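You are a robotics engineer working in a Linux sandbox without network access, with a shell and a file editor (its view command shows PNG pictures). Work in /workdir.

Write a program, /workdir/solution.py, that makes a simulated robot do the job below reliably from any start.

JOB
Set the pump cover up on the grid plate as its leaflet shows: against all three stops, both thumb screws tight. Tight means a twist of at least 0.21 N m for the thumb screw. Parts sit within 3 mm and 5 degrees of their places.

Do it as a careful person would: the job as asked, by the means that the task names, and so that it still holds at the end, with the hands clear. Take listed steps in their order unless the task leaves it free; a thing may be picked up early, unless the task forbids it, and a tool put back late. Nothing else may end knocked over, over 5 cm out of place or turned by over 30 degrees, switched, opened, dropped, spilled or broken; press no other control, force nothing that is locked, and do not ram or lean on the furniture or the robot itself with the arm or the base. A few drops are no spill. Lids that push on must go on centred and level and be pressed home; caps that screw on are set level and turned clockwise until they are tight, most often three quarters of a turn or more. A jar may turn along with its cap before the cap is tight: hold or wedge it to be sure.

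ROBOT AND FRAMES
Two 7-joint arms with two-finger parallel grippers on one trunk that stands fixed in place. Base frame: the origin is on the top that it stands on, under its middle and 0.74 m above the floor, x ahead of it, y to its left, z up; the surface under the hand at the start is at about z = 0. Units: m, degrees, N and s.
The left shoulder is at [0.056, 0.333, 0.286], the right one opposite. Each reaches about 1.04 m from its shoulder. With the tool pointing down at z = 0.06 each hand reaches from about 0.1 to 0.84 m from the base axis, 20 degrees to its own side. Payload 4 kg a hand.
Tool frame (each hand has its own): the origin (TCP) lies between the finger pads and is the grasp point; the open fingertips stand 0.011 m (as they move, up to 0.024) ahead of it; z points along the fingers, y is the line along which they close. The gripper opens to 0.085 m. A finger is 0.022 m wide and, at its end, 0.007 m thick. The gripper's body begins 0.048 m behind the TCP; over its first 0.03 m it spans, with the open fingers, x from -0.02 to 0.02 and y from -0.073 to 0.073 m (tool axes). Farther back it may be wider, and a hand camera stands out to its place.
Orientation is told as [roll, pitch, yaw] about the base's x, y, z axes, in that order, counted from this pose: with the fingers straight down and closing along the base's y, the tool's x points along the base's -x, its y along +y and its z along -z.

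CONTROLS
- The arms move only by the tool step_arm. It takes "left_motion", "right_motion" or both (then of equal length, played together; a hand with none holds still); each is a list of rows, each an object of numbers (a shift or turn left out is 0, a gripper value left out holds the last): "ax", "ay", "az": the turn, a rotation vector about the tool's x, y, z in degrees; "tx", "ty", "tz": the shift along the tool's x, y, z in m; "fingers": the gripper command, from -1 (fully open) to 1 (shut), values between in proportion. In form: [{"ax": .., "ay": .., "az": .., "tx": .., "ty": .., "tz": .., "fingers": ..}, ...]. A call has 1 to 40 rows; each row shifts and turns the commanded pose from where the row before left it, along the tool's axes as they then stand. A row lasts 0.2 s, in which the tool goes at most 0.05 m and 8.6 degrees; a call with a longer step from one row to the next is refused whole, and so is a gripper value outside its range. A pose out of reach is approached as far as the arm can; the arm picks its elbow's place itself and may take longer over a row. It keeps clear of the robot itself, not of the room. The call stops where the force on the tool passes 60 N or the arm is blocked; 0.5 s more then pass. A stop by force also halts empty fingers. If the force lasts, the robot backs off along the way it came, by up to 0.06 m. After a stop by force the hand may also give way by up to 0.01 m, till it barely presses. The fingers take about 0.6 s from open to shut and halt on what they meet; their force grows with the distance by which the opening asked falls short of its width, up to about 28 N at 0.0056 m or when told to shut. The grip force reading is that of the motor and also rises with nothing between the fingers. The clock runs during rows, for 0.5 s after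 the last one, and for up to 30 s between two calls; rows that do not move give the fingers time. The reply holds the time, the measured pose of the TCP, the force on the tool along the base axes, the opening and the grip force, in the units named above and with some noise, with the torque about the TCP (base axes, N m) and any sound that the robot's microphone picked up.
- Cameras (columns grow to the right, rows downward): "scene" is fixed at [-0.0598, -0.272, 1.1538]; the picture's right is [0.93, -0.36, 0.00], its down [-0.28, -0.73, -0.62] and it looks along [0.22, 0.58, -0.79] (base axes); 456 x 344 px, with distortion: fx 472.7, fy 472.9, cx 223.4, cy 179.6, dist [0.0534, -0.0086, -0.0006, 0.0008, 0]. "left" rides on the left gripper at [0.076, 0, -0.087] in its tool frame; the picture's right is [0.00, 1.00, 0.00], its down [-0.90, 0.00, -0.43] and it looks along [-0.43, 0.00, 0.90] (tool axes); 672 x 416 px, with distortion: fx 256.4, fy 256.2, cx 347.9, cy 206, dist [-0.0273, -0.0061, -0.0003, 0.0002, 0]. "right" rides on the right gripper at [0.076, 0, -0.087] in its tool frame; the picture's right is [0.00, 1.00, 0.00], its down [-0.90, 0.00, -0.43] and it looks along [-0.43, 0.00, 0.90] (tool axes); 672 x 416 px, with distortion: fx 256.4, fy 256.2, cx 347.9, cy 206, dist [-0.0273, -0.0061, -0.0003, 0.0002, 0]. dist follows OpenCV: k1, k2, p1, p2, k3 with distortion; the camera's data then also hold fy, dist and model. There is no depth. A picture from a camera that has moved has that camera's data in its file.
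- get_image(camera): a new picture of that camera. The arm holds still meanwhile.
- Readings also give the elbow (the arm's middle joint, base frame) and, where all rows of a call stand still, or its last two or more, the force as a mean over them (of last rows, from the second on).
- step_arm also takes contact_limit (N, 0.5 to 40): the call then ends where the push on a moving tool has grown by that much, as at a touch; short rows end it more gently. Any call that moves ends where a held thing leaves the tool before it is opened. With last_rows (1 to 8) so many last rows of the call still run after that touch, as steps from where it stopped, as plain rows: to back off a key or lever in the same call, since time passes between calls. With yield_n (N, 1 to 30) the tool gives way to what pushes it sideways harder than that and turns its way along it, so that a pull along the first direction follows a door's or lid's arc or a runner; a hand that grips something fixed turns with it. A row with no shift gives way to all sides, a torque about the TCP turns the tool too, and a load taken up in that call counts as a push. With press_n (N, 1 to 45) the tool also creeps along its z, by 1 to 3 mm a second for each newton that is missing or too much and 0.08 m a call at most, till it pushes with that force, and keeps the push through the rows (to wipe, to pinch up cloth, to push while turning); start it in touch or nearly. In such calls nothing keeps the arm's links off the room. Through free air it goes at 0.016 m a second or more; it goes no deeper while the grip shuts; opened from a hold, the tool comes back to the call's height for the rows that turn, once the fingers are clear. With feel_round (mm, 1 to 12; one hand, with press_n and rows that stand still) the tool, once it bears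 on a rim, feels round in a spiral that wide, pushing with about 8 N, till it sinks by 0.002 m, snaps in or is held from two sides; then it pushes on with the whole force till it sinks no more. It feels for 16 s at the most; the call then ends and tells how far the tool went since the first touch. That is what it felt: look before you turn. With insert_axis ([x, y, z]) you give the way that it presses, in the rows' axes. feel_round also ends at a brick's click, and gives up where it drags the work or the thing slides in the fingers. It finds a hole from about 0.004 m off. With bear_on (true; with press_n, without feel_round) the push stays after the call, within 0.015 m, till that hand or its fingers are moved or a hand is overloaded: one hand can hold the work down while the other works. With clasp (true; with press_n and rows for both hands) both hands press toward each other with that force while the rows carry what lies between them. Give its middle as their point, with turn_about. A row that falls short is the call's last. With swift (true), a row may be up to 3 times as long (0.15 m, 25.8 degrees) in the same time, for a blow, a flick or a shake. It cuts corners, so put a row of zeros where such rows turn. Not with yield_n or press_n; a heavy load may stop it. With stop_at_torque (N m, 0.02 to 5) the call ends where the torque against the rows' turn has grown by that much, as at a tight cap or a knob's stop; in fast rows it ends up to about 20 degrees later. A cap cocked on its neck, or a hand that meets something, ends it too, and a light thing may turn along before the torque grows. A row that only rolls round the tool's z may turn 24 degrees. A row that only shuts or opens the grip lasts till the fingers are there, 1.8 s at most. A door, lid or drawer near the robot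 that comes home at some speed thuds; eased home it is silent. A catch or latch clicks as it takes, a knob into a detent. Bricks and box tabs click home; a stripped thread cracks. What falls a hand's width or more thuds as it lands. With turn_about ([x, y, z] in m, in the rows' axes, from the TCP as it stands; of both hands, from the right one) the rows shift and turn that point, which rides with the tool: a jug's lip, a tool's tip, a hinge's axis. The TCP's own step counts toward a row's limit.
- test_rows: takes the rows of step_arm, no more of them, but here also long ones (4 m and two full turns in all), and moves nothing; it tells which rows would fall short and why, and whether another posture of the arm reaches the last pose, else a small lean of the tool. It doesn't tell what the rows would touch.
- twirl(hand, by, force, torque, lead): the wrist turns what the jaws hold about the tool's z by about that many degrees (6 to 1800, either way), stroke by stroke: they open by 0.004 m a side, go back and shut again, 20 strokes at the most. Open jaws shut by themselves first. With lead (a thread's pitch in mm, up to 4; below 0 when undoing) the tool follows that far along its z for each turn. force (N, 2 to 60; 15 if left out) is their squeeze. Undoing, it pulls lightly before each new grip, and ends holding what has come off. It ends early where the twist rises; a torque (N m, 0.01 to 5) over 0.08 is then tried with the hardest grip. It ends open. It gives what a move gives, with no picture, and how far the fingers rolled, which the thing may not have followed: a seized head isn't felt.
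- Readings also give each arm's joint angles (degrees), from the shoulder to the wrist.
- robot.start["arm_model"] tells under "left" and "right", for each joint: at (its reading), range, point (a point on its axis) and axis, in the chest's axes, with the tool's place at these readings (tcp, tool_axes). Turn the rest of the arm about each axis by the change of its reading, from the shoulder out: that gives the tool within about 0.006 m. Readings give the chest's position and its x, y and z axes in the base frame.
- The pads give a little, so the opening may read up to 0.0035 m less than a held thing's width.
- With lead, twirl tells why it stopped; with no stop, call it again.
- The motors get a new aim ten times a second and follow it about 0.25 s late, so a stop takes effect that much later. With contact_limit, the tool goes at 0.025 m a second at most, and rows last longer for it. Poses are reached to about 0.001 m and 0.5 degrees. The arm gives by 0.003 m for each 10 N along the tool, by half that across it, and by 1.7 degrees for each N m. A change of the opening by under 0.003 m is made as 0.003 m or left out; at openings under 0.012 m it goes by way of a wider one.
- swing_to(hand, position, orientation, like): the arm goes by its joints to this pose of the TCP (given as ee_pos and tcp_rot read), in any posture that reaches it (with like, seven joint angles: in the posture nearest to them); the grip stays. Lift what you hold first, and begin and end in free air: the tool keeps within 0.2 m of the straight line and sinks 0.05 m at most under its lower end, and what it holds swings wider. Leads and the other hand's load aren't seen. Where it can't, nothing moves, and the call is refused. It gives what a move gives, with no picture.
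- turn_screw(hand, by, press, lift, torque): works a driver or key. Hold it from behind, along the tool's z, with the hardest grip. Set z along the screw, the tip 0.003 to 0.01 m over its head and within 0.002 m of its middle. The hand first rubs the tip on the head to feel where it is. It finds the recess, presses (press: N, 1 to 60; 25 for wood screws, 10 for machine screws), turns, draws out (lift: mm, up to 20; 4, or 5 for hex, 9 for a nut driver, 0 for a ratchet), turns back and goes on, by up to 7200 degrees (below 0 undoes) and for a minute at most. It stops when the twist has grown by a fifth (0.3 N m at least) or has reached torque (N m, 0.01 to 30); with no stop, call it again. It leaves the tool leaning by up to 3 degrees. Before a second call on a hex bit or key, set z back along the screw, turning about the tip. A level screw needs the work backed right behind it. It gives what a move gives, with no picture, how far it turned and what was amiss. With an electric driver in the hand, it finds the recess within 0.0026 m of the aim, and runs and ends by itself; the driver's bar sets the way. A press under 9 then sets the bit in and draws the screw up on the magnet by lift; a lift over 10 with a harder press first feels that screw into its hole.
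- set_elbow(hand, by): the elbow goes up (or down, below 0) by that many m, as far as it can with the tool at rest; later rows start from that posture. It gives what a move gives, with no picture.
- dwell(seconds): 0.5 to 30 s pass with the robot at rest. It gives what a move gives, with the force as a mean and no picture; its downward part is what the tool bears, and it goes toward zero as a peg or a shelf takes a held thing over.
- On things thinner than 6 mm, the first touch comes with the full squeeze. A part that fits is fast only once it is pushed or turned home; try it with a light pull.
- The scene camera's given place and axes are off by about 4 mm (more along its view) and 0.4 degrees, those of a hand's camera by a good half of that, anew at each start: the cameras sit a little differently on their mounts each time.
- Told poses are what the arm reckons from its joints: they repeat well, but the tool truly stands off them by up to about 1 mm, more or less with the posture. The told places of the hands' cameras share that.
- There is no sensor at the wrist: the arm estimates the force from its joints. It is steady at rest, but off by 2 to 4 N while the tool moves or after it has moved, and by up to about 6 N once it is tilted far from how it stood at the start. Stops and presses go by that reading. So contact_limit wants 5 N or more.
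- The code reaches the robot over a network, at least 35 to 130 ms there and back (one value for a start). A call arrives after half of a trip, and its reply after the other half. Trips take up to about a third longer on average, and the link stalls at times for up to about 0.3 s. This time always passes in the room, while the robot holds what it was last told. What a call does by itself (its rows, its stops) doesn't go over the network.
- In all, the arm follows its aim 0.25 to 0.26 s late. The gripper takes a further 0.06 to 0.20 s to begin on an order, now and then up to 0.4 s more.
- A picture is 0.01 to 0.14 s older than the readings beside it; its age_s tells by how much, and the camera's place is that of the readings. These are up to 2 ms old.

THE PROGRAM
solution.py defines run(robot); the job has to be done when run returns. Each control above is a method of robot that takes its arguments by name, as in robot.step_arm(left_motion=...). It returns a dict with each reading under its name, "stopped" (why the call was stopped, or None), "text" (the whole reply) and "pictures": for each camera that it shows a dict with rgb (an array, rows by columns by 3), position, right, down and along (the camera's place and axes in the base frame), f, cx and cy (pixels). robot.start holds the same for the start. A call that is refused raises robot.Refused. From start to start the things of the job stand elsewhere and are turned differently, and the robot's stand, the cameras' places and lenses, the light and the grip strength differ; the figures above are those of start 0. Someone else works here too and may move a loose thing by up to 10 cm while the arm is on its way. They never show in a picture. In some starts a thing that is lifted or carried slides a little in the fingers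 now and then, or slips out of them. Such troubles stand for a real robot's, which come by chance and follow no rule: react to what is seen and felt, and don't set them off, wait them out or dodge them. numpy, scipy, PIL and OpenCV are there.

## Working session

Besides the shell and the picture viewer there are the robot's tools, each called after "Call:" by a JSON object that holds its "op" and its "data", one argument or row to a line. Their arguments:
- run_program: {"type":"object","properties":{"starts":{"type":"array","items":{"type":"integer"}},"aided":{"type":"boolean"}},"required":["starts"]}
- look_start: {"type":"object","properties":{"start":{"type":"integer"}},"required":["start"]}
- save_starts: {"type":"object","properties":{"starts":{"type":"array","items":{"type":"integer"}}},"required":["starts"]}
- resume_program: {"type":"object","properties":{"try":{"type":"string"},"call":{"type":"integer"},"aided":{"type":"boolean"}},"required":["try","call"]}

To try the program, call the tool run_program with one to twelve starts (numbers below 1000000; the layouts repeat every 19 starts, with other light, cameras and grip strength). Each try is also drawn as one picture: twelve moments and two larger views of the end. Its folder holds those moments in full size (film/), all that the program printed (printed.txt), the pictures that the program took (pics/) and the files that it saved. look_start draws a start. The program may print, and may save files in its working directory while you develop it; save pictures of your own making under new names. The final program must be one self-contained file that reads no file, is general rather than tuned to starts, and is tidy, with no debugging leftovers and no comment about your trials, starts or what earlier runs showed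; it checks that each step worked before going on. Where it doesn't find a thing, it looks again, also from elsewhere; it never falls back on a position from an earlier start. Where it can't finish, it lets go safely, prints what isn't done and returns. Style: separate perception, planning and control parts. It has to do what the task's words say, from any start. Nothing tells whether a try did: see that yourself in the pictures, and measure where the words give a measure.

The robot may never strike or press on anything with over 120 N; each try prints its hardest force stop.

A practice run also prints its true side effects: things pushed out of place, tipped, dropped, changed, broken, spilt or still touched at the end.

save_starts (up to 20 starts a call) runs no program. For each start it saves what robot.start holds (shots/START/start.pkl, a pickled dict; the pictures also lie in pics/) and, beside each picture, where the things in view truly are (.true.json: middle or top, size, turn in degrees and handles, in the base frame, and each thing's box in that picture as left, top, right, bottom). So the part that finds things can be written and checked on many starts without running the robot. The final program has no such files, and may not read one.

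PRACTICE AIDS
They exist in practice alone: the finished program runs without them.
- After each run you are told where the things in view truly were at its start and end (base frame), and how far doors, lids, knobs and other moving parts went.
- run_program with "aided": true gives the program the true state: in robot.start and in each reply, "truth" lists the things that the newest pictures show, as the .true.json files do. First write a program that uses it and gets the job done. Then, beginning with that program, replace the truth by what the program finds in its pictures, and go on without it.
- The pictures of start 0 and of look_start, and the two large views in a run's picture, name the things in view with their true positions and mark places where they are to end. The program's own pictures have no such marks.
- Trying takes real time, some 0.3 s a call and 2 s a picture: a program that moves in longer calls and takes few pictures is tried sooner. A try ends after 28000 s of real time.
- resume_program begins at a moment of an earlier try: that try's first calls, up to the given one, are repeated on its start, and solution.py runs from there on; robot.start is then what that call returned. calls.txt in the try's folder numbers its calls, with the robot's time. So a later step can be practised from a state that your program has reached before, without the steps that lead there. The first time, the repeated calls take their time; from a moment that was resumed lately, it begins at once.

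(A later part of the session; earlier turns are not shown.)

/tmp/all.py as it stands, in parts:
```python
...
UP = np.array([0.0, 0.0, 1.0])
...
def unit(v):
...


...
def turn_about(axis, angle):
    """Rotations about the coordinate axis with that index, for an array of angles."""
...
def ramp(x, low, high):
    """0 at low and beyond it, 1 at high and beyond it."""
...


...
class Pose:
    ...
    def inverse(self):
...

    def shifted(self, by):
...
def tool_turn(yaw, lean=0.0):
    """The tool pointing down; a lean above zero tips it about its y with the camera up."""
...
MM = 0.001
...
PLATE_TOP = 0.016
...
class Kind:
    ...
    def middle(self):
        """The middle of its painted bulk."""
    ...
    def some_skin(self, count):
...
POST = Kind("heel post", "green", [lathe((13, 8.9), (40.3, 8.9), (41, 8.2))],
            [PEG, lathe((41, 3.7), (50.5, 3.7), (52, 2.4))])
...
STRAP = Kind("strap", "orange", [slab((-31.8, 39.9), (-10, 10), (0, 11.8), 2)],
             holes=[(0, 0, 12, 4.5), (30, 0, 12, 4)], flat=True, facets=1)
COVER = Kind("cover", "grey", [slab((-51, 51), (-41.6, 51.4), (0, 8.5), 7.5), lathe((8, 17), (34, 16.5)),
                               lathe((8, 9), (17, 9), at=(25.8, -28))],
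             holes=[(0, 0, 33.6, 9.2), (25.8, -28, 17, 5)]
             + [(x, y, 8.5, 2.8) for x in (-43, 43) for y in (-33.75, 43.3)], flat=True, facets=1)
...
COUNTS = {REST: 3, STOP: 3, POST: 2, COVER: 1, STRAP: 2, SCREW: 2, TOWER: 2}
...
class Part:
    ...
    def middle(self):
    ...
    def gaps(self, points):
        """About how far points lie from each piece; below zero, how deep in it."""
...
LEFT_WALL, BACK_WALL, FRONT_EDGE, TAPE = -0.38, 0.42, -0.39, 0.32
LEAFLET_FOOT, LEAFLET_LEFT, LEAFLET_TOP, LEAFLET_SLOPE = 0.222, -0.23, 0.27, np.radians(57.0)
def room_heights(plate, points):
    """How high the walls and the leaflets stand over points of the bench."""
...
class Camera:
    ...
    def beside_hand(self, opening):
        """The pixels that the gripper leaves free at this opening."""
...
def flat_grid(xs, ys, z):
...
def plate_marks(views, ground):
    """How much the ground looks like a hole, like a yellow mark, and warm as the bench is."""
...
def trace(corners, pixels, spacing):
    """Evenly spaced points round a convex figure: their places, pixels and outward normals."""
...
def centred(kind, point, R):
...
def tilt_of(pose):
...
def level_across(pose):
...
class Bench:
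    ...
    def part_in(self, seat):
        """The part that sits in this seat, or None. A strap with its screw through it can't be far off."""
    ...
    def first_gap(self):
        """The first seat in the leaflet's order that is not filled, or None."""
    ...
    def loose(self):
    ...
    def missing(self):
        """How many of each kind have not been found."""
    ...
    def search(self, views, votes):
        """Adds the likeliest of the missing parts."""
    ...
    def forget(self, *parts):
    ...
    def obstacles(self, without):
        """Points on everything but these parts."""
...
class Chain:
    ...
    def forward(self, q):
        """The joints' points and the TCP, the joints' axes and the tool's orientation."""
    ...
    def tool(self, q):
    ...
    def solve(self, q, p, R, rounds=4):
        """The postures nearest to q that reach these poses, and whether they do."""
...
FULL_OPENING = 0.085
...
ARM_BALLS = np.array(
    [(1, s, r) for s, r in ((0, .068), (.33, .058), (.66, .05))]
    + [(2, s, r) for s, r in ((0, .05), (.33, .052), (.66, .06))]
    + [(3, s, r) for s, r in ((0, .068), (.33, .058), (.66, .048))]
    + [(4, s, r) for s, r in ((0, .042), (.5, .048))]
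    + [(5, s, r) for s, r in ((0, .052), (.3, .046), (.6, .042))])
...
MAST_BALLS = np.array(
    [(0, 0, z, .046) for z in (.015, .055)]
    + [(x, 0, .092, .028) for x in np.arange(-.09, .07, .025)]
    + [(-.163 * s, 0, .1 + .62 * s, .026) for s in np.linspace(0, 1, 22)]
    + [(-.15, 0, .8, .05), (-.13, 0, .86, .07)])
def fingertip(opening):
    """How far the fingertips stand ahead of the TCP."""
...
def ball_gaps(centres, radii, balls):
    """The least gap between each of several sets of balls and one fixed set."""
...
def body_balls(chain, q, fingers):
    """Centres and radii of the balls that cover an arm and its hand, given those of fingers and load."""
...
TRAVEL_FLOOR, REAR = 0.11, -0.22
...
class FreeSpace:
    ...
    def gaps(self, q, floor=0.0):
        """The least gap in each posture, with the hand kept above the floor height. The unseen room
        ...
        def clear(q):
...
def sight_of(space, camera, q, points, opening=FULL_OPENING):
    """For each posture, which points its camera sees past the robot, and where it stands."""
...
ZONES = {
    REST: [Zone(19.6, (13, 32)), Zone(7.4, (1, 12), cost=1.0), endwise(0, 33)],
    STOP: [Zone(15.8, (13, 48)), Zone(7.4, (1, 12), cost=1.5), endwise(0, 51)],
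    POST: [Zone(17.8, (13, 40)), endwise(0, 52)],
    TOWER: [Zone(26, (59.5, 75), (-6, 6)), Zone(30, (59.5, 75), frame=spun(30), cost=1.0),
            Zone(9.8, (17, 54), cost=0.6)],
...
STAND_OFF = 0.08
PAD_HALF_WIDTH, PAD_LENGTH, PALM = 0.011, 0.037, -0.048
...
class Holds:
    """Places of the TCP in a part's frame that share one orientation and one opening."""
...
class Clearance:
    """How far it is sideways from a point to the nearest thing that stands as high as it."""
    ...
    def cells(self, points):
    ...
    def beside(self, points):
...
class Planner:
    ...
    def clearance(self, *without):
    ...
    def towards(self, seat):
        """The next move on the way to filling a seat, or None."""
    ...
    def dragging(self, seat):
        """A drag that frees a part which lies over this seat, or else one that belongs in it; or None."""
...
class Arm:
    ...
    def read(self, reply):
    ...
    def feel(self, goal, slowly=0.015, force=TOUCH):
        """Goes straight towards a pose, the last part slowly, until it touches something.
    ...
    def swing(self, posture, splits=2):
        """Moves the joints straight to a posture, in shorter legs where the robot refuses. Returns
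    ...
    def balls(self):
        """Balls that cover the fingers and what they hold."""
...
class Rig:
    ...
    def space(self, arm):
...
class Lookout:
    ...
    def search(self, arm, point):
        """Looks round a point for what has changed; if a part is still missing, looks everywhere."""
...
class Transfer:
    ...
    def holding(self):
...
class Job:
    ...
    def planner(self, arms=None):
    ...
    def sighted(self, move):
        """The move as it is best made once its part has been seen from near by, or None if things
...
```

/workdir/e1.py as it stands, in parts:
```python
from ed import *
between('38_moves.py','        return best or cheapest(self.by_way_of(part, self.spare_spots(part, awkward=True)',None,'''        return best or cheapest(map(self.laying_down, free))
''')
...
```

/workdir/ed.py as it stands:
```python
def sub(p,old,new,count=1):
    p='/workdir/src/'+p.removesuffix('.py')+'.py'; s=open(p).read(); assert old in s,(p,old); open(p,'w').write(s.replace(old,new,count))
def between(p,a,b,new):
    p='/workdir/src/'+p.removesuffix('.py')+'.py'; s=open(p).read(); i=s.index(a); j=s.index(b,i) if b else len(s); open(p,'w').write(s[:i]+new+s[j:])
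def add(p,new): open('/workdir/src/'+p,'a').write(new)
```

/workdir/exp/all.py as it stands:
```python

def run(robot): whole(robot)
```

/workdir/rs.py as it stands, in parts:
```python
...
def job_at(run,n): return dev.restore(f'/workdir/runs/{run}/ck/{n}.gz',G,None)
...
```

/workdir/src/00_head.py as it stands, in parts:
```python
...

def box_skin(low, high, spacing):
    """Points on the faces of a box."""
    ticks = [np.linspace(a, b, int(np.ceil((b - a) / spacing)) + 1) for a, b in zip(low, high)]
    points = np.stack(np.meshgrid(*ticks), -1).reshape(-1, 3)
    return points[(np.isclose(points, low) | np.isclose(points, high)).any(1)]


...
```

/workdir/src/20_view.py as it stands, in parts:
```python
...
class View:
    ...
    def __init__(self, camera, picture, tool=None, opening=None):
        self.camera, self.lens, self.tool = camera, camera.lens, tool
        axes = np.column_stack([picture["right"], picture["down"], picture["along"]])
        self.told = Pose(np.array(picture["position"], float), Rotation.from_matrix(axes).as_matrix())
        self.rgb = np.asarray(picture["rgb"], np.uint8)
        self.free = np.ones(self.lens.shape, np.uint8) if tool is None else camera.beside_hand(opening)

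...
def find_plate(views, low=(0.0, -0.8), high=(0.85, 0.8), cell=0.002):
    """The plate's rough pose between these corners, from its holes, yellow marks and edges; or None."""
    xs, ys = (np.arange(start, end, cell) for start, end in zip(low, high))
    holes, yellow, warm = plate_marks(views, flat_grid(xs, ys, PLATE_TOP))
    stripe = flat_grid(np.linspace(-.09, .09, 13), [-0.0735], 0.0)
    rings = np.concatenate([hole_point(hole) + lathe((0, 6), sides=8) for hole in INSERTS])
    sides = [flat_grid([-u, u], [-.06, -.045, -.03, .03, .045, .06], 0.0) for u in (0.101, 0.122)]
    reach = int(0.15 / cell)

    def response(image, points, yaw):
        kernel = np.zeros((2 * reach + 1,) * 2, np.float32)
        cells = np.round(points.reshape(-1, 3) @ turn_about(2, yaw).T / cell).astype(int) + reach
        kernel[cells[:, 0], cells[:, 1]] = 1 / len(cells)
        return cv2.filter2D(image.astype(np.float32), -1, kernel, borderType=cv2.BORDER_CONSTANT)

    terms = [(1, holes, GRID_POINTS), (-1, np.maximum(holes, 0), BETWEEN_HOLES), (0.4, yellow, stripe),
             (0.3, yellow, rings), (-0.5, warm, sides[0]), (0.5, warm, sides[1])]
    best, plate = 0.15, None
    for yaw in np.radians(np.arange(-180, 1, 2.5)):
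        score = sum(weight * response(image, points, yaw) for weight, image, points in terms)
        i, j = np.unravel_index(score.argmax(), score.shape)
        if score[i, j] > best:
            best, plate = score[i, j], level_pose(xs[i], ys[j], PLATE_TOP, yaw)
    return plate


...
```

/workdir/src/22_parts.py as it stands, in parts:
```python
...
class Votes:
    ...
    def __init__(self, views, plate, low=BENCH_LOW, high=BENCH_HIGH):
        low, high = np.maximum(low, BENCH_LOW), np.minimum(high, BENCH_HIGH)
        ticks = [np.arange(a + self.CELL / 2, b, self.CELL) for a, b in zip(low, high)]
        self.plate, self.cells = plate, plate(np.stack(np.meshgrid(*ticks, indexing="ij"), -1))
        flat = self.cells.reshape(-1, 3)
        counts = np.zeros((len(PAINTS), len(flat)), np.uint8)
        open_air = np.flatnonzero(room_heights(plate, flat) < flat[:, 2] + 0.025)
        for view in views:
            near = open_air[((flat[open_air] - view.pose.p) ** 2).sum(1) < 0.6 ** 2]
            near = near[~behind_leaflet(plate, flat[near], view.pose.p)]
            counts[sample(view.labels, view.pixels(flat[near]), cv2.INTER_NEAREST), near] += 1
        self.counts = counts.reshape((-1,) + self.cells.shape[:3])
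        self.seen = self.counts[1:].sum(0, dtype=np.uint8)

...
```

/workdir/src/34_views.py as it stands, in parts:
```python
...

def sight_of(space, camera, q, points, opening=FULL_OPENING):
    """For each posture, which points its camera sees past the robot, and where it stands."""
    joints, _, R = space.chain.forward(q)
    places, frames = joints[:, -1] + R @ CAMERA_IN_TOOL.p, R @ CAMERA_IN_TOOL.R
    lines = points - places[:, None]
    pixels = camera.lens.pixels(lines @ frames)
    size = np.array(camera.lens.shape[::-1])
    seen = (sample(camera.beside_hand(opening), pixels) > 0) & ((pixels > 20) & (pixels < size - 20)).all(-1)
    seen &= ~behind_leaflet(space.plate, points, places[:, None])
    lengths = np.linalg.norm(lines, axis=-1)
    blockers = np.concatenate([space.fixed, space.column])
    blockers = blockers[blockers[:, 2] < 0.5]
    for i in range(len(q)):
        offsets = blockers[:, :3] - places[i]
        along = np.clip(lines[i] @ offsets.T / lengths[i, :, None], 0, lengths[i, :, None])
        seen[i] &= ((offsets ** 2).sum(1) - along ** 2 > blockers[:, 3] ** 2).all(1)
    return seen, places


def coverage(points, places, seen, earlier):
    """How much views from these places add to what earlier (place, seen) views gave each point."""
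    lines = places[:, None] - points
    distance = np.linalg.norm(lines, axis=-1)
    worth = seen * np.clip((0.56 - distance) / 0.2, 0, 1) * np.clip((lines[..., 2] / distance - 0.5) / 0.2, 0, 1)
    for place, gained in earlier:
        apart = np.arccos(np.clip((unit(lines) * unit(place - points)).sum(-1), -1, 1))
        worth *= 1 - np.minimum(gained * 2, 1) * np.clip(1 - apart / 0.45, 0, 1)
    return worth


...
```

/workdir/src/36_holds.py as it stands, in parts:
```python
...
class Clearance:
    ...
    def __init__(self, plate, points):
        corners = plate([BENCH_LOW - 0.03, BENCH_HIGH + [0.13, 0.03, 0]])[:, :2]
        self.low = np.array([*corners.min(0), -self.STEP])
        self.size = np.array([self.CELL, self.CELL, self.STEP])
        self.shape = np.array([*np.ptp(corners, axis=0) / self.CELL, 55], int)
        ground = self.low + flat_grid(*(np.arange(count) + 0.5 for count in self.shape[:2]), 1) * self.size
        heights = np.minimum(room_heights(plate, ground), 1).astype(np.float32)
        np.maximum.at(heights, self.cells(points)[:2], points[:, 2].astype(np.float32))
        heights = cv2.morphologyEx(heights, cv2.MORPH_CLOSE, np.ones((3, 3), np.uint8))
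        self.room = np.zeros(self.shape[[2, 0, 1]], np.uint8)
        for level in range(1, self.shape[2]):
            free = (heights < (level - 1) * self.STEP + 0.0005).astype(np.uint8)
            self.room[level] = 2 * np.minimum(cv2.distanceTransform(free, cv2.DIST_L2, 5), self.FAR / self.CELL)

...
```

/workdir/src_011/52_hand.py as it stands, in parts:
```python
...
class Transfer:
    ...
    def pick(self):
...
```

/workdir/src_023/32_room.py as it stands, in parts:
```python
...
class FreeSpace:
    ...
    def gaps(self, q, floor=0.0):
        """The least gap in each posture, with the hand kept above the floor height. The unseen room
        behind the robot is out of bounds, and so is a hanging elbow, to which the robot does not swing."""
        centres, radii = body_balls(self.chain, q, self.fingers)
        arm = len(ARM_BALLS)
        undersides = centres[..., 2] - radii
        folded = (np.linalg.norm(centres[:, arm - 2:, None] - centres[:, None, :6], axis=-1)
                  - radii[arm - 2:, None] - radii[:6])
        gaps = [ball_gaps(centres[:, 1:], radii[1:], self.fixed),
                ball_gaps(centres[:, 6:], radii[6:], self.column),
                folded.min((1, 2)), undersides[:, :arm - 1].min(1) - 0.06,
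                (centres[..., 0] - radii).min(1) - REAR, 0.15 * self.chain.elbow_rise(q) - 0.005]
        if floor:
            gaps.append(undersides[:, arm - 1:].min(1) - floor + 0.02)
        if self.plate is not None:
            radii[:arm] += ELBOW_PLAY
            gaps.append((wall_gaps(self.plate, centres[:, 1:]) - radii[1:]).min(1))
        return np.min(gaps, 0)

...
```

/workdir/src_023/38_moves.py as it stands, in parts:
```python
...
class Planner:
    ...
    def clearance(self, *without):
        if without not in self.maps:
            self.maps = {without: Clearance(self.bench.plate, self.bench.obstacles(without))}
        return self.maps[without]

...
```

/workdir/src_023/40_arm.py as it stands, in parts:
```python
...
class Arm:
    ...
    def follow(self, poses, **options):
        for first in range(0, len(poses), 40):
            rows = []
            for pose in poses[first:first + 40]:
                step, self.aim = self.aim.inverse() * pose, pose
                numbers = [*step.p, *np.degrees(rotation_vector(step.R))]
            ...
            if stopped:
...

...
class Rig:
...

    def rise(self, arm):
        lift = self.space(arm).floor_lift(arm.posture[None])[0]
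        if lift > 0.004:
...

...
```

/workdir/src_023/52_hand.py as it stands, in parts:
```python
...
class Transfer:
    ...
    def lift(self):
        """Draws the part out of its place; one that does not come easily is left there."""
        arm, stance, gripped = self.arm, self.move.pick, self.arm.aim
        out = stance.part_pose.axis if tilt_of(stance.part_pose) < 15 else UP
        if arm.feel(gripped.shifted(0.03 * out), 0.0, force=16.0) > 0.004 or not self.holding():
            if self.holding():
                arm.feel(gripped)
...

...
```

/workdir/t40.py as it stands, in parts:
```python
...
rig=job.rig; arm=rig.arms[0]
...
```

```bash
cd /workdir && cat > /tmp/e.py <<'E'
from ed import *
sub('32_room','''        behind the robot is out of bounds, and so is a hanging elbow, to which the robot does not swing."""
''','''        behind the robot is out of bounds, and so is a hanging elbow, to which the robot does not swing."""
        if len(q) > 200:
            return np.concatenate([self.gaps(some, floor) for some in batches(q, 200)])
''')
sub('00_head','''def box_skin(''','''def batches(rows, size):
    """An array in pieces, which keeps the memory for working on it small."""
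    return [rows[first:first + size] for first in range(0, len(rows), size)]


def box_skin(''')
sub('22_parts','''        open_air = np.flatnonzero(room_heights(plate, flat) < flat[:, 2] + 0.025)
        for view in views:
            near = open_air[((flat[open_air] - view.pose.p) ** 2).sum(1) < 0.6 ** 2]
''','''        open_air = np.flatnonzero(room_heights(plate, self.cells[:, :, :1]) < self.cells[..., 2] + 0.025)
        for view, some in itertools.product(views, batches(open_air, 50000)):
            near = some[((flat[some] - view.pose.p) ** 2).sum(1) < 0.6 ** 2]
''')
sub('36_holds','''        ground = self.low + flat_grid(*(np.arange(count) + 0.5 for count in self.shape[:2]), 1) * self.size
        heights = np.minimum(room_heights(plate, ground), 1).astype(np.float32)
''','''        xs, ys = (start + (np.arange(count) + 0.5) * self.CELL for start, count in zip(self.low[:2], self.shape))
        heights = np.concatenate([np.minimum(room_heights(plate, flat_grid(some, ys, 0.0)), 1).astype(np.float32)
                                  for some in batches(xs, 50)])
''')
sub('38_moves','''            self.maps = {without: Clearance(self.bench.plate, self.bench.obstacles(without))}
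''','''            self.maps.clear()
            self.maps[without] = Clearance(self.bench.plate, self.bench.obstacles(without))
''')
sub('40_arm','''        for first in range(0, len(poses), 40):
            rows = []
            for pose in poses[first:first + 40]:
''','''        for some in batches(poses, 40):
            rows = []
            for pose in some:
''')
sub('00_head','''    """An array in pieces, which keeps the memory for working on it small."""
''','''    """A long array or list, in pieces of a handy size."""
''')
sub('34_views','''    joints, _, R = space.chain.forward(q)
    places, frames''','''    if len(q) > 100:
        sights = [sight_of(space, camera, some, points, opening) for some in batches(q, 100)]
        return tuple(np.concatenate(column) for column in zip(*sights))
    joints, _, R = space.chain.forward(q)
    places, frames''')
sub('34_views','''    lines = places[:, None] - points
    distance = np.linalg.norm(lines, axis=-1)
    worth = seen * np.clip((0.56 - distance) / 0.2, 0, 1) * np.clip((lines[..., 2] / distance - 0.5) / 0.2, 0, 1)
    for place, gained in earlier:
        apart = np.arccos(np.clip((unit(lines) * unit(place - points)).sum(-1), -1, 1))
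''','''    lines = places[:, None] - points
    distance = np.linalg.norm(lines, axis=-1)
    lines /= distance[..., None]
    worth = seen * ramp(distance, 0.56, 0.36) * ramp(lines[..., 2], 0.5, 0.7)
    for place, gained in earlier:
        apart = np.arccos(np.clip(np.einsum("ijk,jk->ij", lines, unit(place - points)), -1, 1))
''')
sub('34_views','def sight_of(space, camera, q, points, opening=FULL_OPENING):','def sight_of(space, camera, q, points):')
sub('34_views','some, points, opening)','some, points)')
sub('34_views','camera.beside_hand(opening)','camera.beside_hand(FULL_OPENING)')
sub('20_view','''    holes, yellow, warm = plate_marks(views, flat_grid(xs, ys, PLATE_TOP))''','''    holes, yellow, warm = plate_marks(views, flat_grid(xs, ys, PLATE_TOP))''')
# the mast
sub('40_arm','''    def rise(self, arm):
''','''    def under_mast(self, arm):
        """Whether the mast or its bracket keeps the hand from going straight up."""
        centres, radii = body_balls(arm.chain, arm.posture[None], arm.balls())
        lifts, hand = np.arange(0.01, TRAVEL_FLOOR, 0.01)[:, None, None] * UP, len(ARM_BALLS)
        return ball_gaps(centres[:, hand:] + lifts, radii[hand:], MAST_BALLS).min() < 0.001

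    def rise(self, arm):
''')
sub('52_hand','''        """Draws the part out of its place; one that does not come easily is left there."""
        arm, stance, gripped = self.arm, self.move.pick, self.arm.aim
        out = stance.part_pose.axis if tilt_of(stance.part_pose) < 15 else UP
        if arm.feel(gripped.shifted(0.03 * out), 0.0, force=16.0) > 0.004 or not self.holding():
''','''        """Draws the part out of its place; one that does not come easily is left there. From under
        the mast, the hand leaves the way it came."""
        arm, stance, gripped = self.arm, self.move.pick, self.arm.aim
        out = 0.03 * (stance.part_pose.axis if tilt_of(stance.part_pose) < 15 else UP)
        if self.rig.under_mast(arm):
            out = -STAND_OFF * gripped.axis
        if arm.feel(gripped.shifted(out), 0.0, force=16.0) > 0.004 or not self.holding():
''')
E
PYTHONPATH=. python /tmp/e.py; python t40.py | head -24; python t38.py | head -5; cat t36.py
```

```text
base 10
base 11
base 15
Planner.transfer (289, 301)
Planner.towards (289, 301)
Bench.take_stock (83, 93)
Votes.__init__ (79, 90)
Planner.clearance (64, 75)
find_plate (62, 95)
plate_marks (54, 95)
Clearance.__init__ (54, 76)
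survey_postures (39, 72)
coverage (34, 72)
Clutter.add (28, 93)
Chain.postures (28, 61)
easy_postures (28, 61)
Clutter.__init__ (27, 93)
Chain.solve (21, 61)
find_holders (18, 83)
Bench.obstacles (18, 29)
Planner.making_room (17, 76)
Planner.spare_spots (17, 76)
close_postures (16, 49)
flat_grid (15, 48)
start 92 MB 0.6
restored 131 MB 0.7
towards 464 MB 13.8
hover 464 MB 13.9
close 464 MB 13.9
# Monte Carlo of drops: python t36.py FIRST LAST
from rs import *
import pickle,io,contextlib
from multiprocessing import Pool
RUNS=open('layouts.txt').read().split()
def scene(seed):
    rng=np.random.default_rng(seed); run=RUNS[rng.integers(len(RUNS))]
    cks=sorted(int(x[:-3]) for x in os.listdir(f'runs/{run}/ck'))
    for _ in range(50):
        ck=cks[rng.integers(len(cks))]; job=job_at(run,ck); b=job.bench; seat=b.first_gap()
        if seat is None or seat.kind is COVER or b.missing(): continue
        parts=[p for p in b.loose() if p.kind is seat.kind]
        if parts: break
    for p in parts[1:]: b.forget(p)
    part=parts[0]; kind=part.kind; a=part.middle.copy(); e=b.plate(seat.pose.p)
    P=job.planner(); cl=P.clearance(part); obs=b.obstacles([part])
    def floor(pose):
        s=pose(kind.some_skin(300)); near=obs[np.linalg.norm((obs-pose(kind.middle))[:,:2],axis=1)<.06]
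        return near
    for _ in range(500):
        pt=a+(e-a)*rng.uniform()+rng.normal(0,.035,3); yaw=rng.uniform(0,2*np.pi)
        R=turn_about(2,yaw)@(turn_about(0,np.radians(rng.choice([0,0,90]))) if kind.flat else turn_about(1,np.radians(kind.lying)))
        loc=b.plate.inverse()(pt); on=abs(loc[0])<.1 and abs(loc[1])<.07
        pose=centred(kind,pt,R); pose=pose.shifted((PLATE_TOP*on-pose(kind.corners)[:,2].min())*UP)
        def free(pose):
            s=pose(kind.some_skin(300)); s=s[s[:,2]>PLATE_TOP*on+.004]; l=b.plate.inverse()(s)
            feet=np.array([x.chain.base[:2] for x in job.rig.arms]+[MAST_BALLS[0,:2]])
            return cl.beside(s).min()>0 and l[:,0].max()<.32 and l[:,1].min()>-.37 and (not on or (abs(l[:,0]).max()<.115 and abs(l[:,1]).max()<.085)) and np.linalg.norm(s[:,None,:2]-feet,axis=-1).min()>.055
        if not free(pose): continue
        if not kind.flat:
            d=level_across(pose)*.001*rng.choice([-1,1])
            for k in range(int(rng.uniform(0,80))):
                if not free(pose.shifted(d)): break
                pose=pose.shifted(d)
        part.pose=pose; break
    return run,ck,job,seat,part
def one(seed):
    t=time.process_time(); run,ck,job,seat,part=scene(seed); b=job.bench; rig=job.rig; job.setbacks=[]
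    head=f'{seed} {run}/{ck} {part.kind.name} {(b.plate.inverse()(part.middle)*1e3).round()} T{tilt_of(part.pose):.0f}'
    steps=[]
    for k in range(7):
        if b.part_in(seat): return f'{head} OK {steps} {time.process_time()-t:.0f}s'
        m=job.planner().towards(seat)
        if m is None:
            d=job.planner().dragging(seat) if hasattr(Planner,'dragging') else None
            if not d: return f'{head} STUCK {steps}'
            across=level_across(d.part.pose)*(not d.part.kind.flat); s=d.shift-across*(across@d.shift)*.7
            d.part.pose=d.part.pose.shifted(s); steps.append(f'drag {np.linalg.norm(d.shift)*1e3:.0f}'); continue
        steps.append(f'{m.part.kind.name[-5:]} w{m.width*1e3:.0f} {m.cost:.0f}'); m.part.pose=m.place.part_pose
    return f'{head} LOOP {steps}'
if __name__=='__main__':
    seeds=range(int(sys.argv[1]),int(sys.argv[2])) if sys.argv[1]!='-' else [int(a) for a in sys.argv[2:]]
    for o in Pool(2,maxtasksperchild=5).imap(one,seeds): print(o,flush=True)Traceback (most recent call last):
  File "/workdir/t38.py", line 12, in <module>
    path=rig.space(arm).path(arm.posture,p); mem('path')
                                             ~~~^^^^^^^^
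  File "/workdir/t38.py", line 3, in mem
    def mem(l): print(l,resource.getrusage(resource.RUSAGE_SELF).ru_maxrss//1024,'MB',round(time.process_time(),1),flush=True)
                ~~~~~^^^^^^^^^^^^^^^^^^^^^^^^^^^^^^^^^^^^^^^^^^^^^^^^^^^^^^^^^^^^^^^^^^^^^^^^^^^^^^^^^^^^^^^^^^^^^^^^^^^^^^^^^
BrokenPipeError: [Errno 32] Broken pipe
Exception ignored on flushing sys.stdout:
BrokenPipeError: [Errno 32] Broken pipe
```

```bash
cd /workdir && cat > /tmp/e.py <<'E'
from ed import *
between('36_holds','@lru_cache(maxsize=None)\ndef holds_of','def spins_of','''def bearing_of_pads(contact, width):
    """For sets of points in the tool frame: over what length the pads bear on each, and how far in from their rim."""
    x, z, tip = contact[..., 0], contact[..., 2], fingertip(width)
    depth = np.minimum(PAD_HALF_WIDTH - np.abs(x), np.minimum(tip - z, z - tip + PAD_LENGTH))
    lengths = [np.where(depth > 0.001, a, -1).max(1) - np.where(depth > 0.001, a, 1).min(1) for a in (x, z)]
    return np.max(lengths, 0), depth.max(1)


def fouls_hand(skin, width):
    """For sets of points in the tool frame: whether any stands in the way of the fingers or the palm."""
    (x, y, z), tip = np.moveaxis(skin, -1, 0), fingertip(width)
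    between = (((np.abs(x) < PAD_HALF_WIDTH + 0.002) & (z < tip + 0.002))
               | ((np.abs(x) < 0.022) & (z < tip - PAD_LENGTH + 0.001)))
    return (between & ((np.abs(y) > width / 2 + 0.0006) | (z < PALM + 0.004))).any(1)


@lru_cache(maxsize=None)
def holds_of(kind):
    """The ways to hold a part so that the pads bear well on it and nothing else of the hand touches it."""
    families, skin = [], kind.some_skin(2500)
    for zone, lean in ((zone, lean) for zone in ZONES[kind] for lean in zone.leans):
        R, width = zone.frame.R @ tool_turn(0, np.radians(lean)), zone.width * MM
        contact = zone.frame([(x * MM, 0, z * MM) for x in np.arange(zone.xs[0], zone.xs[1] + 1, 2)
                              for z in np.arange(zone.zs[0], zone.zs[1] + .1, 1)])
        places = zone.frame([(x * MM, 0, z * MM) for x in np.arange(zone.xs[0] - 28, zone.xs[1] + 29, 2)
                             for z in np.arange(zone.zs[0] - 29, zone.zs[1] + 29, 2)])
        length, depth = np.hstack([bearing_of_pads((contact - some[:, None]) @ R, width)
                                   for some in batches(places, 100)])
        good = np.flatnonzero((length > 0.0055) & (depth > 0.003))
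        good = [i for some in batches(good, 100) for i in some[~fouls_hand((skin - places[some, None]) @ R, width)]]
        if good:
            costs = zone.cost + 0.008 / (length[good] + 0.001) + 0.004 / depth[good] + 0.7 * (kind.flat and lean != 0)
            if kind is STRAP:
                costs += 15 * np.abs(places[good, 0] - 0.024)
            families.append(Holds(width, R, places[good], costs))
    return families


''')
E
cat > /tmp/h.py <<'E'
from rs import *
import hashlib
for k in COUNTS:
    F=holds_of(k); print(k.name,len(F),sum(len(f.places) for f in F),round(sum(f.costs.sum() for f in F),4),round(sum(f.places.sum() for f in F),5))
E
PYTHONPATH=. python /tmp/h.py; PYTHONPATH=. python /tmp/e.py;  PYTHONPATH=. python /tmp/h.py; python t40.py 2>&1| head -12; python t38.py 2>&1| head -5
```

```text
base 10
base 11
base 15
Bench.take_stock (83, 93)
Votes.__init__ (79, 90)
Planner.towards (65, 76)
Planner.clearance (64, 75)
Planner.transfer (64, 75)
find_plate (62, 95)
plate_marks (54, 95)
Clearance.__init__ (54, 76)
survey_postures (39, 72)
start 92 MB 0.6
restored 131 MB 0.7
towards 183 MB 11.1
hover 183 MB 11.2
close 183 MB 11.3Traceback (most recent call last):
  File "/tmp/h.py", line 1, in <module>
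    from rs import *
  File "/workdir/rs.py", line 4, in <module>
    m=types.ModuleType('<run_path>'); sys.modules['<run_path>']=m; G=m.__dict__; exec(compile(src,'/tmp/all.py','exec'),G); open('/tmp/all.py','w').write(src)
                                                                                 ~~~~^^^^^^^^^^^^^^^^^^^^^^^^^^^^^^^^^^^^^
  File "/tmp/all.py", line 9, in <module>
    import cv2
ModuleNotFoundError: No module named 'cv2'
Traceback (most recent call last):
  File "/tmp/h.py", line 1, in <module>
    from rs import *
  File "/workdir/rs.py", line 4, in <module>
    m=types.ModuleType('<run_path>'); sys.modules['<run_path>']=m; G=m.__dict__; exec(compile(src,'/tmp/all.py','exec'),G); open('/tmp/all.py','w').write(src)
                                                                                 ~~~~^^^^^^^^^^^^^^^^^^^^^^^^^^^^^^^^^^^^^
  File "/tmp/all.py", line 9, in <module>
    import cv2
ModuleNotFoundError: No module named 'cv2'
```

```bash
cd /workdir && cat > h.py <<'E'
import sys,os,types,time
for d in ('src_023','src'):
    src=''.join(open(f'{d}/{f}').read() for f in sorted(os.listdir(d)) if f.endswith('.py'))
    m=types.ModuleType(d); sys.modules[d]=m; exec(src,m.__dict__); t=time.process_time()
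    print(d,[(len(F),sum(len(f.places) for f in F),round(float(sum(f.costs.sum() for f in F)),3),round(float(sum(f.places.sum() for f in F)),4)) for F in map(m.holds_of,m.COUNTS)],round(time.process_time()-t,1))
E
python h.py; rm h.py
```

```text
src_023 [(30, 4507, 6060.235, 101.07), (30, 6979, 8546.65, 213.126), (22, 5719, 7172.8, 155.368), (56, 2406, 5932.83, 102.825), (54, 39732, 113565.307, 345.9815), (42, 4752, 7718.962, 220.017), (56, 10717, 16532.249, 714.471)] 12.2
src [(30, 4507, 6060.235, 101.07), (30, 6979, 8546.65, 213.126), (22, 5719, 7172.8, 155.368), (56, 2406, 5932.83, 102.825), (54, 39732, 113565.307, 345.9815), (42, 4752, 7718.962, 220.017), (56, 10717, 16532.249, 714.471)] 8.4
```

```bash
cd /workdir && cat > t41.py <<'E'
# Monte Carlo of drops that end against the mast, a column, the wall or the leaflet
from rs import *
from multiprocessing import Pool
RUNS=open('layouts.txt').read().split()
def scene(seed):
    rng=np.random.default_rng(seed); run=RUNS[rng.integers(len(RUNS))]
    cks=sorted(int(x[:-3]) for x in os.listdir(f'runs/{run}/ck'))
    for _ in range(50):
        ck=cks[rng.integers(len(cks))]; job=job_at(run,ck); b=job.bench; seat=b.first_gap()
        if seat is None or seat.kind is COVER or b.missing(): continue
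        parts=[p for p in b.loose() if p.kind is seat.kind]
        if parts: break
    for p in parts[1:]: b.forget(p)
    part=parts[0]; kind=part.kind
    cl=job.planner().clearance(part)
    feet=np.array([MAST_BALLS[0,:2]]+[x.chain.base[:2] for x in job.rig.arms]); fr=np.array([.042,.048,.048])
    for _ in range(5000):
        where=rng.choice(['mast','column','wall','leaflet'])
        if where in('mast','column'):
            f=feet[0] if where=='mast' else feet[rng.integers(1,3)]; a=rng.uniform(-1.6,1.6)
            pt=np.r_[f+rng.uniform(.05,.085)*np.array([np.cos(a),np.sin(a)]),0]
        elif where=='wall': pt=b.plate([LEFT_WALL+rng.uniform(0,.04),rng.uniform(-.3,.3),0])
        else: pt=b.plate([rng.uniform(-.2,.2),LEAFLET_FOOT+.01-rng.uniform(0,.04),0])
        yaw=rng.uniform(0,2*np.pi)
        R=turn_about(2,yaw)@(turn_about(0,np.radians(rng.choice([0,0,90]))) if kind.flat else turn_about(1,np.radians(rng.choice([kind.lying]*4+[180]*(kind is not POST)))))
        pose=centred(kind,pt,R); pose=pose.shifted(-pose(kind.corners)[:,2].min()*UP)
        s=pose(kind.some_skin(300)); s=s[s[:,2]>.004]; l=b.plate.inverse()(s)
        if cl.beside(s).min()>0 and l[:,0].max()<.32 and l[:,1].min()>-.37 and (np.linalg.norm(s[:,None,:2]-feet,axis=-1)-fr).min()>0: break
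    part.pose=pose
    return run,ck,job,seat,part,where
def one(seed):
    t=time.process_time(); run,ck,job,seat,part,where=scene(seed); b=job.bench; rig=job.rig; job.setbacks=[]
    head=f'{seed} {where} {run}/{ck} {part.kind.name} {(b.plate.inverse()(part.middle)*1e3).round()} xy{(part.middle[:2]*1e3).round()} T{tilt_of(part.pose):.0f}'
    steps=[]
    for k in range(7):
        if b.part_in(seat): return f'{head} OK {steps} {time.process_time()-t:.0f}s'
        m=job.planner().towards(seat)
        if m is None:
            d=job.planner().dragging(seat)
            if not d: return f'{head} STUCK {steps}'
            across=level_across(d.part.pose)*(not d.part.kind.flat); s=d.shift-across*(across@d.shift)*.7
            d.part.pose=d.part.pose.shifted(s); steps.append(f'drag {np.linalg.norm(d.shift)*1e3:.0f}'); continue
        m.arm.posture=m.pick.posture; m.arm.posture=m.arm.chain.solve(m.pick.posture[None],m.pick.tool.p[None],m.pick.tool.R[None],rounds=12)[0][0]; m.arm.opening=m.width
        steps.append(f'{m.part.kind.name[-5:]} w{m.width*1e3:.0f} {m.cost:.0f}'+' UNDER'*int(rig.under_mast(m.arm))); m.part.pose=m.place.part_pose
    return f'{head} LOOP {steps}'
if __name__=='__main__':
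    seeds=range(int(sys.argv[1]),int(sys.argv[2])) if sys.argv[1]!='-' else [int(a) for a in sys.argv[2:]]
    for o in Pool(2,maxtasksperchild=5).imap(one,seeds): print(o,flush=True)
E
timeout 570 python t41.py 0 50 > mc2.txt; cut -c1-170 mc2.txt
```

```text
0 wall 019_start16/408 thumb screw [-356.  138.   -7.] xy[450. 426.] T180 OK ['screw w8 7', 'screw w28 4'] 7s
1 leaflet 016_start27/356 strap [-142.  194.   -6.] xy[507. 212.] T90 OK ['strap w72 8', 'strap w20 2'] 6s
2 wall 016_start15/194 stop [-363.   80.   -8.] xy[392. 433.] T90 STUCK []
3 mast 016_start15/95 rest [  93. -248.   -6.] xy[ 64. -23.] T90 OK ['rest w20 9 UNDER', 'rest w20 8'] 12s
4 wall 019_start32/514 tower [-344.  -14.   -1.] xy[200. 414.] T84 STUCK []
5 mast 021_start50/622 tower [ 293. -288.   -1.] xy[24. 77.] T84 OK ['tower w26 5'] 2s
6 wall 016_start27/385 strap [-365.  -75.  -10.] xy[238. 435.] T0 OK ['strap w72 9', 'strap w20 3'] 6s
7 wall 019_start17/497 thumb screw [-349. -165.   -7.] xy[147. 419.] T180 OK ['screw w8 8', 'screw w28 4'] 11s
8 mast 019_start32/220 heel post [ 113. -148.   -7.] xy[ 65. -43.] T90 OK ['tower w26 6', ' post w18 6 UNDER'] 4s
9 leaflet 016_start27/561 tower [ 41. 201.  -1.] xy[513.  28.] T84 OK ['tower w26 6'] 3s
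10 mast 020_start33/169 stop [  24. -247.   -8.] xy[65. 45.] T90 OK ['stop w51 9', 'stop w16 6'] 15s
11 wall 021_start40/117 rest [-365.    7.   -6.] xy[321. 785.] T180 OK ['rest w20 12', 'rest w20 7'] 10s
12 mast 021_start49/220 stop [ 181. -223.   -8.] xy[ 40. -62.] T90 OK ['tower w26 4', 'stop w16 6'] 10s
13 mast 019_start17/682 tower [ 119. -252.    5.] xy[ 61. -50.] T180 OK ['tower w26 6 UNDER', 'tower w26 3'] 10s
14 wall 021_start40/503 tower [-363. -272.    5.] xy[ 42. 783.] T180 OK ['tower w30 11', 'tower w26 5', 'tower w26 8'] 16s
15 mast 019_start17/530 thumb screw [  60. -230.   -1.] xy[83.  9.] T80 OK ['screw w12 8 UNDER', 'screw w28 4'] 17s
16 column 019_start29/370 strap [-335. -224.  -10.] xy[ 89. 405.] T0 STUCK ['screw w28 4']
17 mast 020_start33/424 tower [  58. -251.   -1.] xy[62. 12.] T84 STUCK []
18 wall 019_start16/294 heel post [-354.   46.   -7.] xy[358. 425.] T90 OK [' post w52 9', ' post w18 6'] 7s
19 wall 021_start49/321 heel post [-349.   23.   -7.] xy[286. 468.] T90 OK [' post w18 8', ' post w18 6'] 8s
20 column 019_start16/214 stop [-196. -228.   -8.] xy[ 84. 266.] T90 OK ['stop w16 8', 'stop w16 5'] 14s
21 mast 019_start24/397 tower [ 134. -271.   -1.] xy[ 41. -63.] T84 OK ['tower w10 6', 'tower w26 3'] 23s
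22 mast 020_start33/214 heel post [  -2. -278.   -7.] xy[34. 72.] T90 OK [' post w18 6'] 2s
23 leaflet 021_start38/601 tower [-99. 207.  -1.] xy[520. 569.] T84 OK ['drag 48', 'tower w26 5', 'tower w26 2'] 6s
24 wall 021_start45/265 strap [-352. -232.  -10.] xy[ 82. 722.] T0 STUCK []
25 wall 021_start47/148 stop [-340.  172.   -8.] xy[435. 760.] T90 OK ['stop w16 8', 'stop w16 6'] 10s
26 wall 019_start16/376 strap [-355. -198.  -10.] xy[114. 425.] T0 STUCK []
27 column 021_start38/601 tower [ 128. -169.   -1.] xy[144. 342.] T84 OK ['tower w10 5', 'tower w26 7'] 9s
28 leaflet 021_start50/735 tower [-68. 199.  -1.] xy[512. 438.] T84 OK ['tower w10 4', 'tower w26 3'] 5s
29 wall 019_start17/64 rest [-359. -141.   -6.] xy[171. 429.] T90 STUCK []
30 leaflet 021_start40/167 stop [-163.  208.   -8.] xy[522. 582.] T90 OK ['stop w51 8', 'stop w16 5'] 12s
31 mast 019_start29/569 tower [  -2. -275.   -1.] xy[37. 72.] T84 OK ['tower w10 9', 'tower w10 6', 'tower w26 2'] 13s
32 mast 019_start16/138 stop [  80. -235.   -8.] xy[ 78. -10.] T90 OK ['stop w16 7 UNDER'] 1s
33 wall 019_start16/267 heel post [-344. -147.   -7.] xy[165. 414.] T90 OK [' post w52 10', ' post w18 6'] 7s
34 mast 020_start20/49 rest [ 123. -263.   -6.] xy[ 49. -53.] T180 OK ['rest w20 12 UNDER', 'rest w20 5'] 13s
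35 leaflet 020_start20/221 heel post [174. 194.  -7.] xy[ 507. -105.] T90 OK [' post w18 5', ' post w18 6'] 5s
36 wall 021_start45/158 stop [-359.  225.   -8.] xy[539. 728.] T90 OK ['stop w16 12', 'stop w16 5'] 10s
37 wall 020_start22/366 thumb screw [-346.  120.   -1.] xy[432. 416.] T80 OK ['screw w28 5', 'screw w28 4'] 7s
38 column 020_start23/281 strap [-306. -197.  -10.] xy[115. 377.] T0 OK ['strap w20 6', 'strap w20 3'] 9s
39 mast 021_start56/419 strap [ 126. -190.  -10.] xy[ 24. -56.] T0 OK ['strap w72 8', 'strap w20 2'] 9s
40 mast 019_start29/449 thumb screw [  75. -251.   -7.] xy[62. -5.] T180 OK ['screw w8 9 UNDER', 'screw w28 4'] 18s
41 leaflet 021_start50/806 tower [-150.  199.   -1.] xy[512. 519.] T84 OK ['tower w10 3', 'tower w26 4'] 4s
42 wall 020_start20/420 thumb screw [-346.  118.   -2.] xy[432. 415.] T80 OK ['screw w8 7', 'screw w28 4'] 11s
43 column 021_start47/417 thumb screw [ 169. -201.   -7.] xy[ 63. 251.] T180 OK ['screw w8 9', 'screw w28 4'] 9s
44 wall 021_start50/124 rest [-342.  -53.   -6.] xy[260. 712.] T90 STUCK []
45 wall 019_start17/451 strap [-349.  187.  -10.] xy[499. 419.] T0 OK ['strap w72 7', 'strap w20 2'] 7s
46 wall 021_start47/665 tower [-344.   73.   -1.] xy[336. 764.] T84 STUCK []
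47 wall 020_start20/420 thumb screw [-361. -238.   -2.] xy[ 76. 431.] T80 STUCK []
48 column 021_start40/270 heel post [  50. -195.   -7.] xy[118. 370.] T90 OK ['screw w8 5', ' post w18 7'] 6s
49 wall 021_start38/693 tower [-343.   41.   -1.] xy[353. 812.] T84 STUCK []
```

```bash
cd /workdir && cat > /tmp/drops.py <<'E'
import re,glob,numpy as np
nr=0
for f in sorted(glob.glob('runs/0[12]*/trace.txt')):
    L=open(f).read().split('\n')
    if not L[0].startswith('  #1 '): continue
    nr+=1
    for i,l in enumerate(L):
        if l.startswith('PRINT Setback') and ('left the tool' in l or 'do not hold' in l):
            s=next((x for x in L[i::-1] if x.startswith('[sighted')),'')
            m=re.match(r'\[sighted.*?\] [lr] (.*?) \((.*?)\) (T\d+) -> (.*?) w',s)
            if not m: continue
            kind=m.group(1)[-5:].strip()
            before=[x for x in L[:i] if x.startswith('  #') and '->' in x][-1]
            pos=re.search(r'-> \[(.*?)\]',before).group(1)
            nxt=next((x for x in L[i:] if x.startswith('[towards')),'')
            st=[x for x in L[i:L.index(nxt,i)] if x.startswith('[search_near') or x.startswith('[take_stock')] if nxt else []
            last=re.findall(kind+r' \[[^\]]*\] T\d+',st[-1]) if st else ''
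            print(f.split('/')[1],kind,m.group(2),m.group(3),'->',m.group(4),'| hand',pos,before.split()[1],'|',last,'SURVEY'*any('take_stock' in x for x in st))
print(nr)
E
python /tmp/drops.py | cut -c1-230
```

```text
011_start3 strap -0.266,0.155 T0 -> (2, 0) | hand 468.6, 333.3, 149.9 step_ |  
011_start3 screw -0.065,0.001 T80 -> (-2, 0) | hand 344.6, 151.1, 229.2 swing |  
012_start1 screw 0.143,-0.049 T80 -> (-2, 0) | hand 311.8, 115.0, 187.6 swing | ['screw [284, 20, -2] T80', 'screw [-73, -49, 17] T180'] 
012_start6 stop -0.210,-0.180 T90 -> (1, 2) | hand 605.6, 717.2, 213.0 swing | ['stop [395, -47, 3] T180'] SURVEY
013_start0 stop -0.300,-0.053 T90 -> bench | hand 260.3, 779.5, 148.1 step_ | ['stop [-342, -45, -7] T90'] 
013_start0 tower 0.132,-0.075 T0 -> (3, 2) | hand 246.6, 337.9, 115.7 step_ | ['tower [50, -175, -4] T84'] 
013_start5 screw 0.061,0.000 T0 -> (3, -2) | hand 313.1, 9.1, 125.3 step_ | [] 
013_start5 screw 0.060,0.000 T0 -> (3, -2) | hand 313.2, 9.7, 126.3 step_ | [] 
013_start5 screw 0.060,0.000 T0 -> (3, -2) | hand 313.3, 10.4, 123.6 step_ | [] 
013_start5 screw 0.060,0.000 T0 -> (3, -2) | hand 312.1, 10.0, 124.8 step_ | [] 
013_start5 screw 0.060,0.000 T0 -> (3, -2) | hand 312.8, 9.5, 124.2 step_ | [] 
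013_start5 screw 0.059,-0.000 T0 -> (3, -2) | hand 312.3, 11.0, 124.7 step_ | [] 
013_start5 screw 0.059,0.000 T0 -> (3, -2) | hand 313.0, 11.4, 126.3 step_ | [] 
013_start5 screw 0.060,0.000 T0 -> (3, -2) | hand 312.1, 10.5, 125.3 step_ | [] 
013_start5 screw 0.060,0.000 T0 -> (3, -2) | hand 312.6, 9.9, 125.9 step_ | [] 
013_start5 screw 0.060,0.000 T0 -> (3, -2) | hand 313.4, 11.2, 122.8 step_ | [] 
013_start5 screw 0.060,0.000 T0 -> (3, -2) | hand 312.1, 10.2, 125.4 step_ |  
013_start6 rest -0.238,0.158 T0 -> (-1, 1) | hand 471.4, 658.1, 120.8 step_ | ['rest [-340, 29, 6] T0', 'rest [-81, 133, -6] T180', 'rest [-167, 115, -5] T172'] 
014_start10 rest -0.248,0.130 T0 -> (-1, 1) | hand 443.1, 317.4, 121.8 step_ | ['rest [-294, 83, 7] T0', 'rest [-163, -240, 6] T0', 'rest [-270, 58, -6] T90'] 
014_start13 strap -0.275,0.178 T0 -> (2, 0) | hand 390.9, 344.4, 146.3 step_ | ['strap [-145, 154, -10] T0'] 
014_start8 stop -0.131,-0.160 T90 -> (1, 2) | hand 195.3, 175.0, 97.2 step_ | ['stop [-44, -141, -8] T90'] 
016_start29 rest -0.161,-0.238 T0 -> (1, 0) | hand 199.0, 166.3, 160.3 swing | ['rest [-87, -166, -6] T90'] 
016_start29 strap -0.330,-0.042 T0 -> (-2, 0) | hand 271.6, 376.2, 147.5 step_ | ['strap [80, -213, -10] T0', 'strap [-330, -46, -5] T90'] 
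016_start30 stop -0.020,-0.168 T90 -> (1, 2) | hand 35.6, 140.7, 97.9 step_ | ['stop [-33, 45, 41] T0'] 
019_start17 rest 0.036,-0.147 T90 -> (1, 0) | hand 213.3, 89.6, 82.8 step_ | ['rest [121, -185, -6] T90'] 
019_start18 rest -0.099,-0.273 T180 -> bench | hand -12.1, 170.5, 100.8 step_ | ['rest [-80, -178, -7] T180'] 
021_start40 rest -0.322,0.048 T0 -> (-1, -1) | hand 367.9, 719.0, 120.5 step_ | ['rest [-336, -14, 7] T0', 'rest [-301, 129, -6] T90'] 
021_start44 stop -0.169,-0.181 T90 -> (1, 2) | hand 381.0, 373.6, 162.4 swing | ['stop [27, 100, -8] T90'] 
021_start45 strap 0.153,0.165 T0 -> (-2, 0) | hand 455.5, 206.2, 107.1 step_ | ['strap [-297, 182, -10] T0', 'strap [99, 184, -10] T0'] 
021_start45 screw 0.060,-0.004 T4 -> (2, -2) | hand 302.9, 309.9, 168.6 step_ | ['screw [60, -3, 53] T60'] 
021_start50 strap 0.136,0.124 T0 -> (-2, 0) | hand 415.3, 222.3, 147.4 swing | ['strap [76, -123, -10] T0', 'strap [220, 64, -10] T0'] 
021_start50 strap 0.249,0.140 T0 -> (2, 0) | hand 453.6, 120.0, 146.8 step_ | ['strap [271, 67, -6] T90'] 
024_start39 rest -0.162,-0.036 T180 -> bench | hand 190.7, -11.9, 139.8 swing | ['rest [85, -257, -6] T180'] SURVEY
024_start43 strap -0.012,-0.157 T0 -> (-2, 0) | hand 135.8, 69.1, 107.2 step_ | ['strap [-179, 133, -10] T0', 'strap [-107, -171, -10] T0'] 
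024_start53 rest -0.145,-0.006 T0 -> (1, 0) | hand 305.5, 215.9, 125.9 step_ | ['rest [-147, -7, -6] T90'] 
024_start53 screw 0.134,-0.102 T80 -> (2, 0) | hand 199.1, -60.8, 148.3 step_ | ['screw [140, -204, -2] T80'] 
024_start55 strap -0.319,-0.084 T0 -> bench | hand 195.6, 294.5, 141.1 swing | ['strap [-202, -116, -6] T90'] SURVEY
61
```

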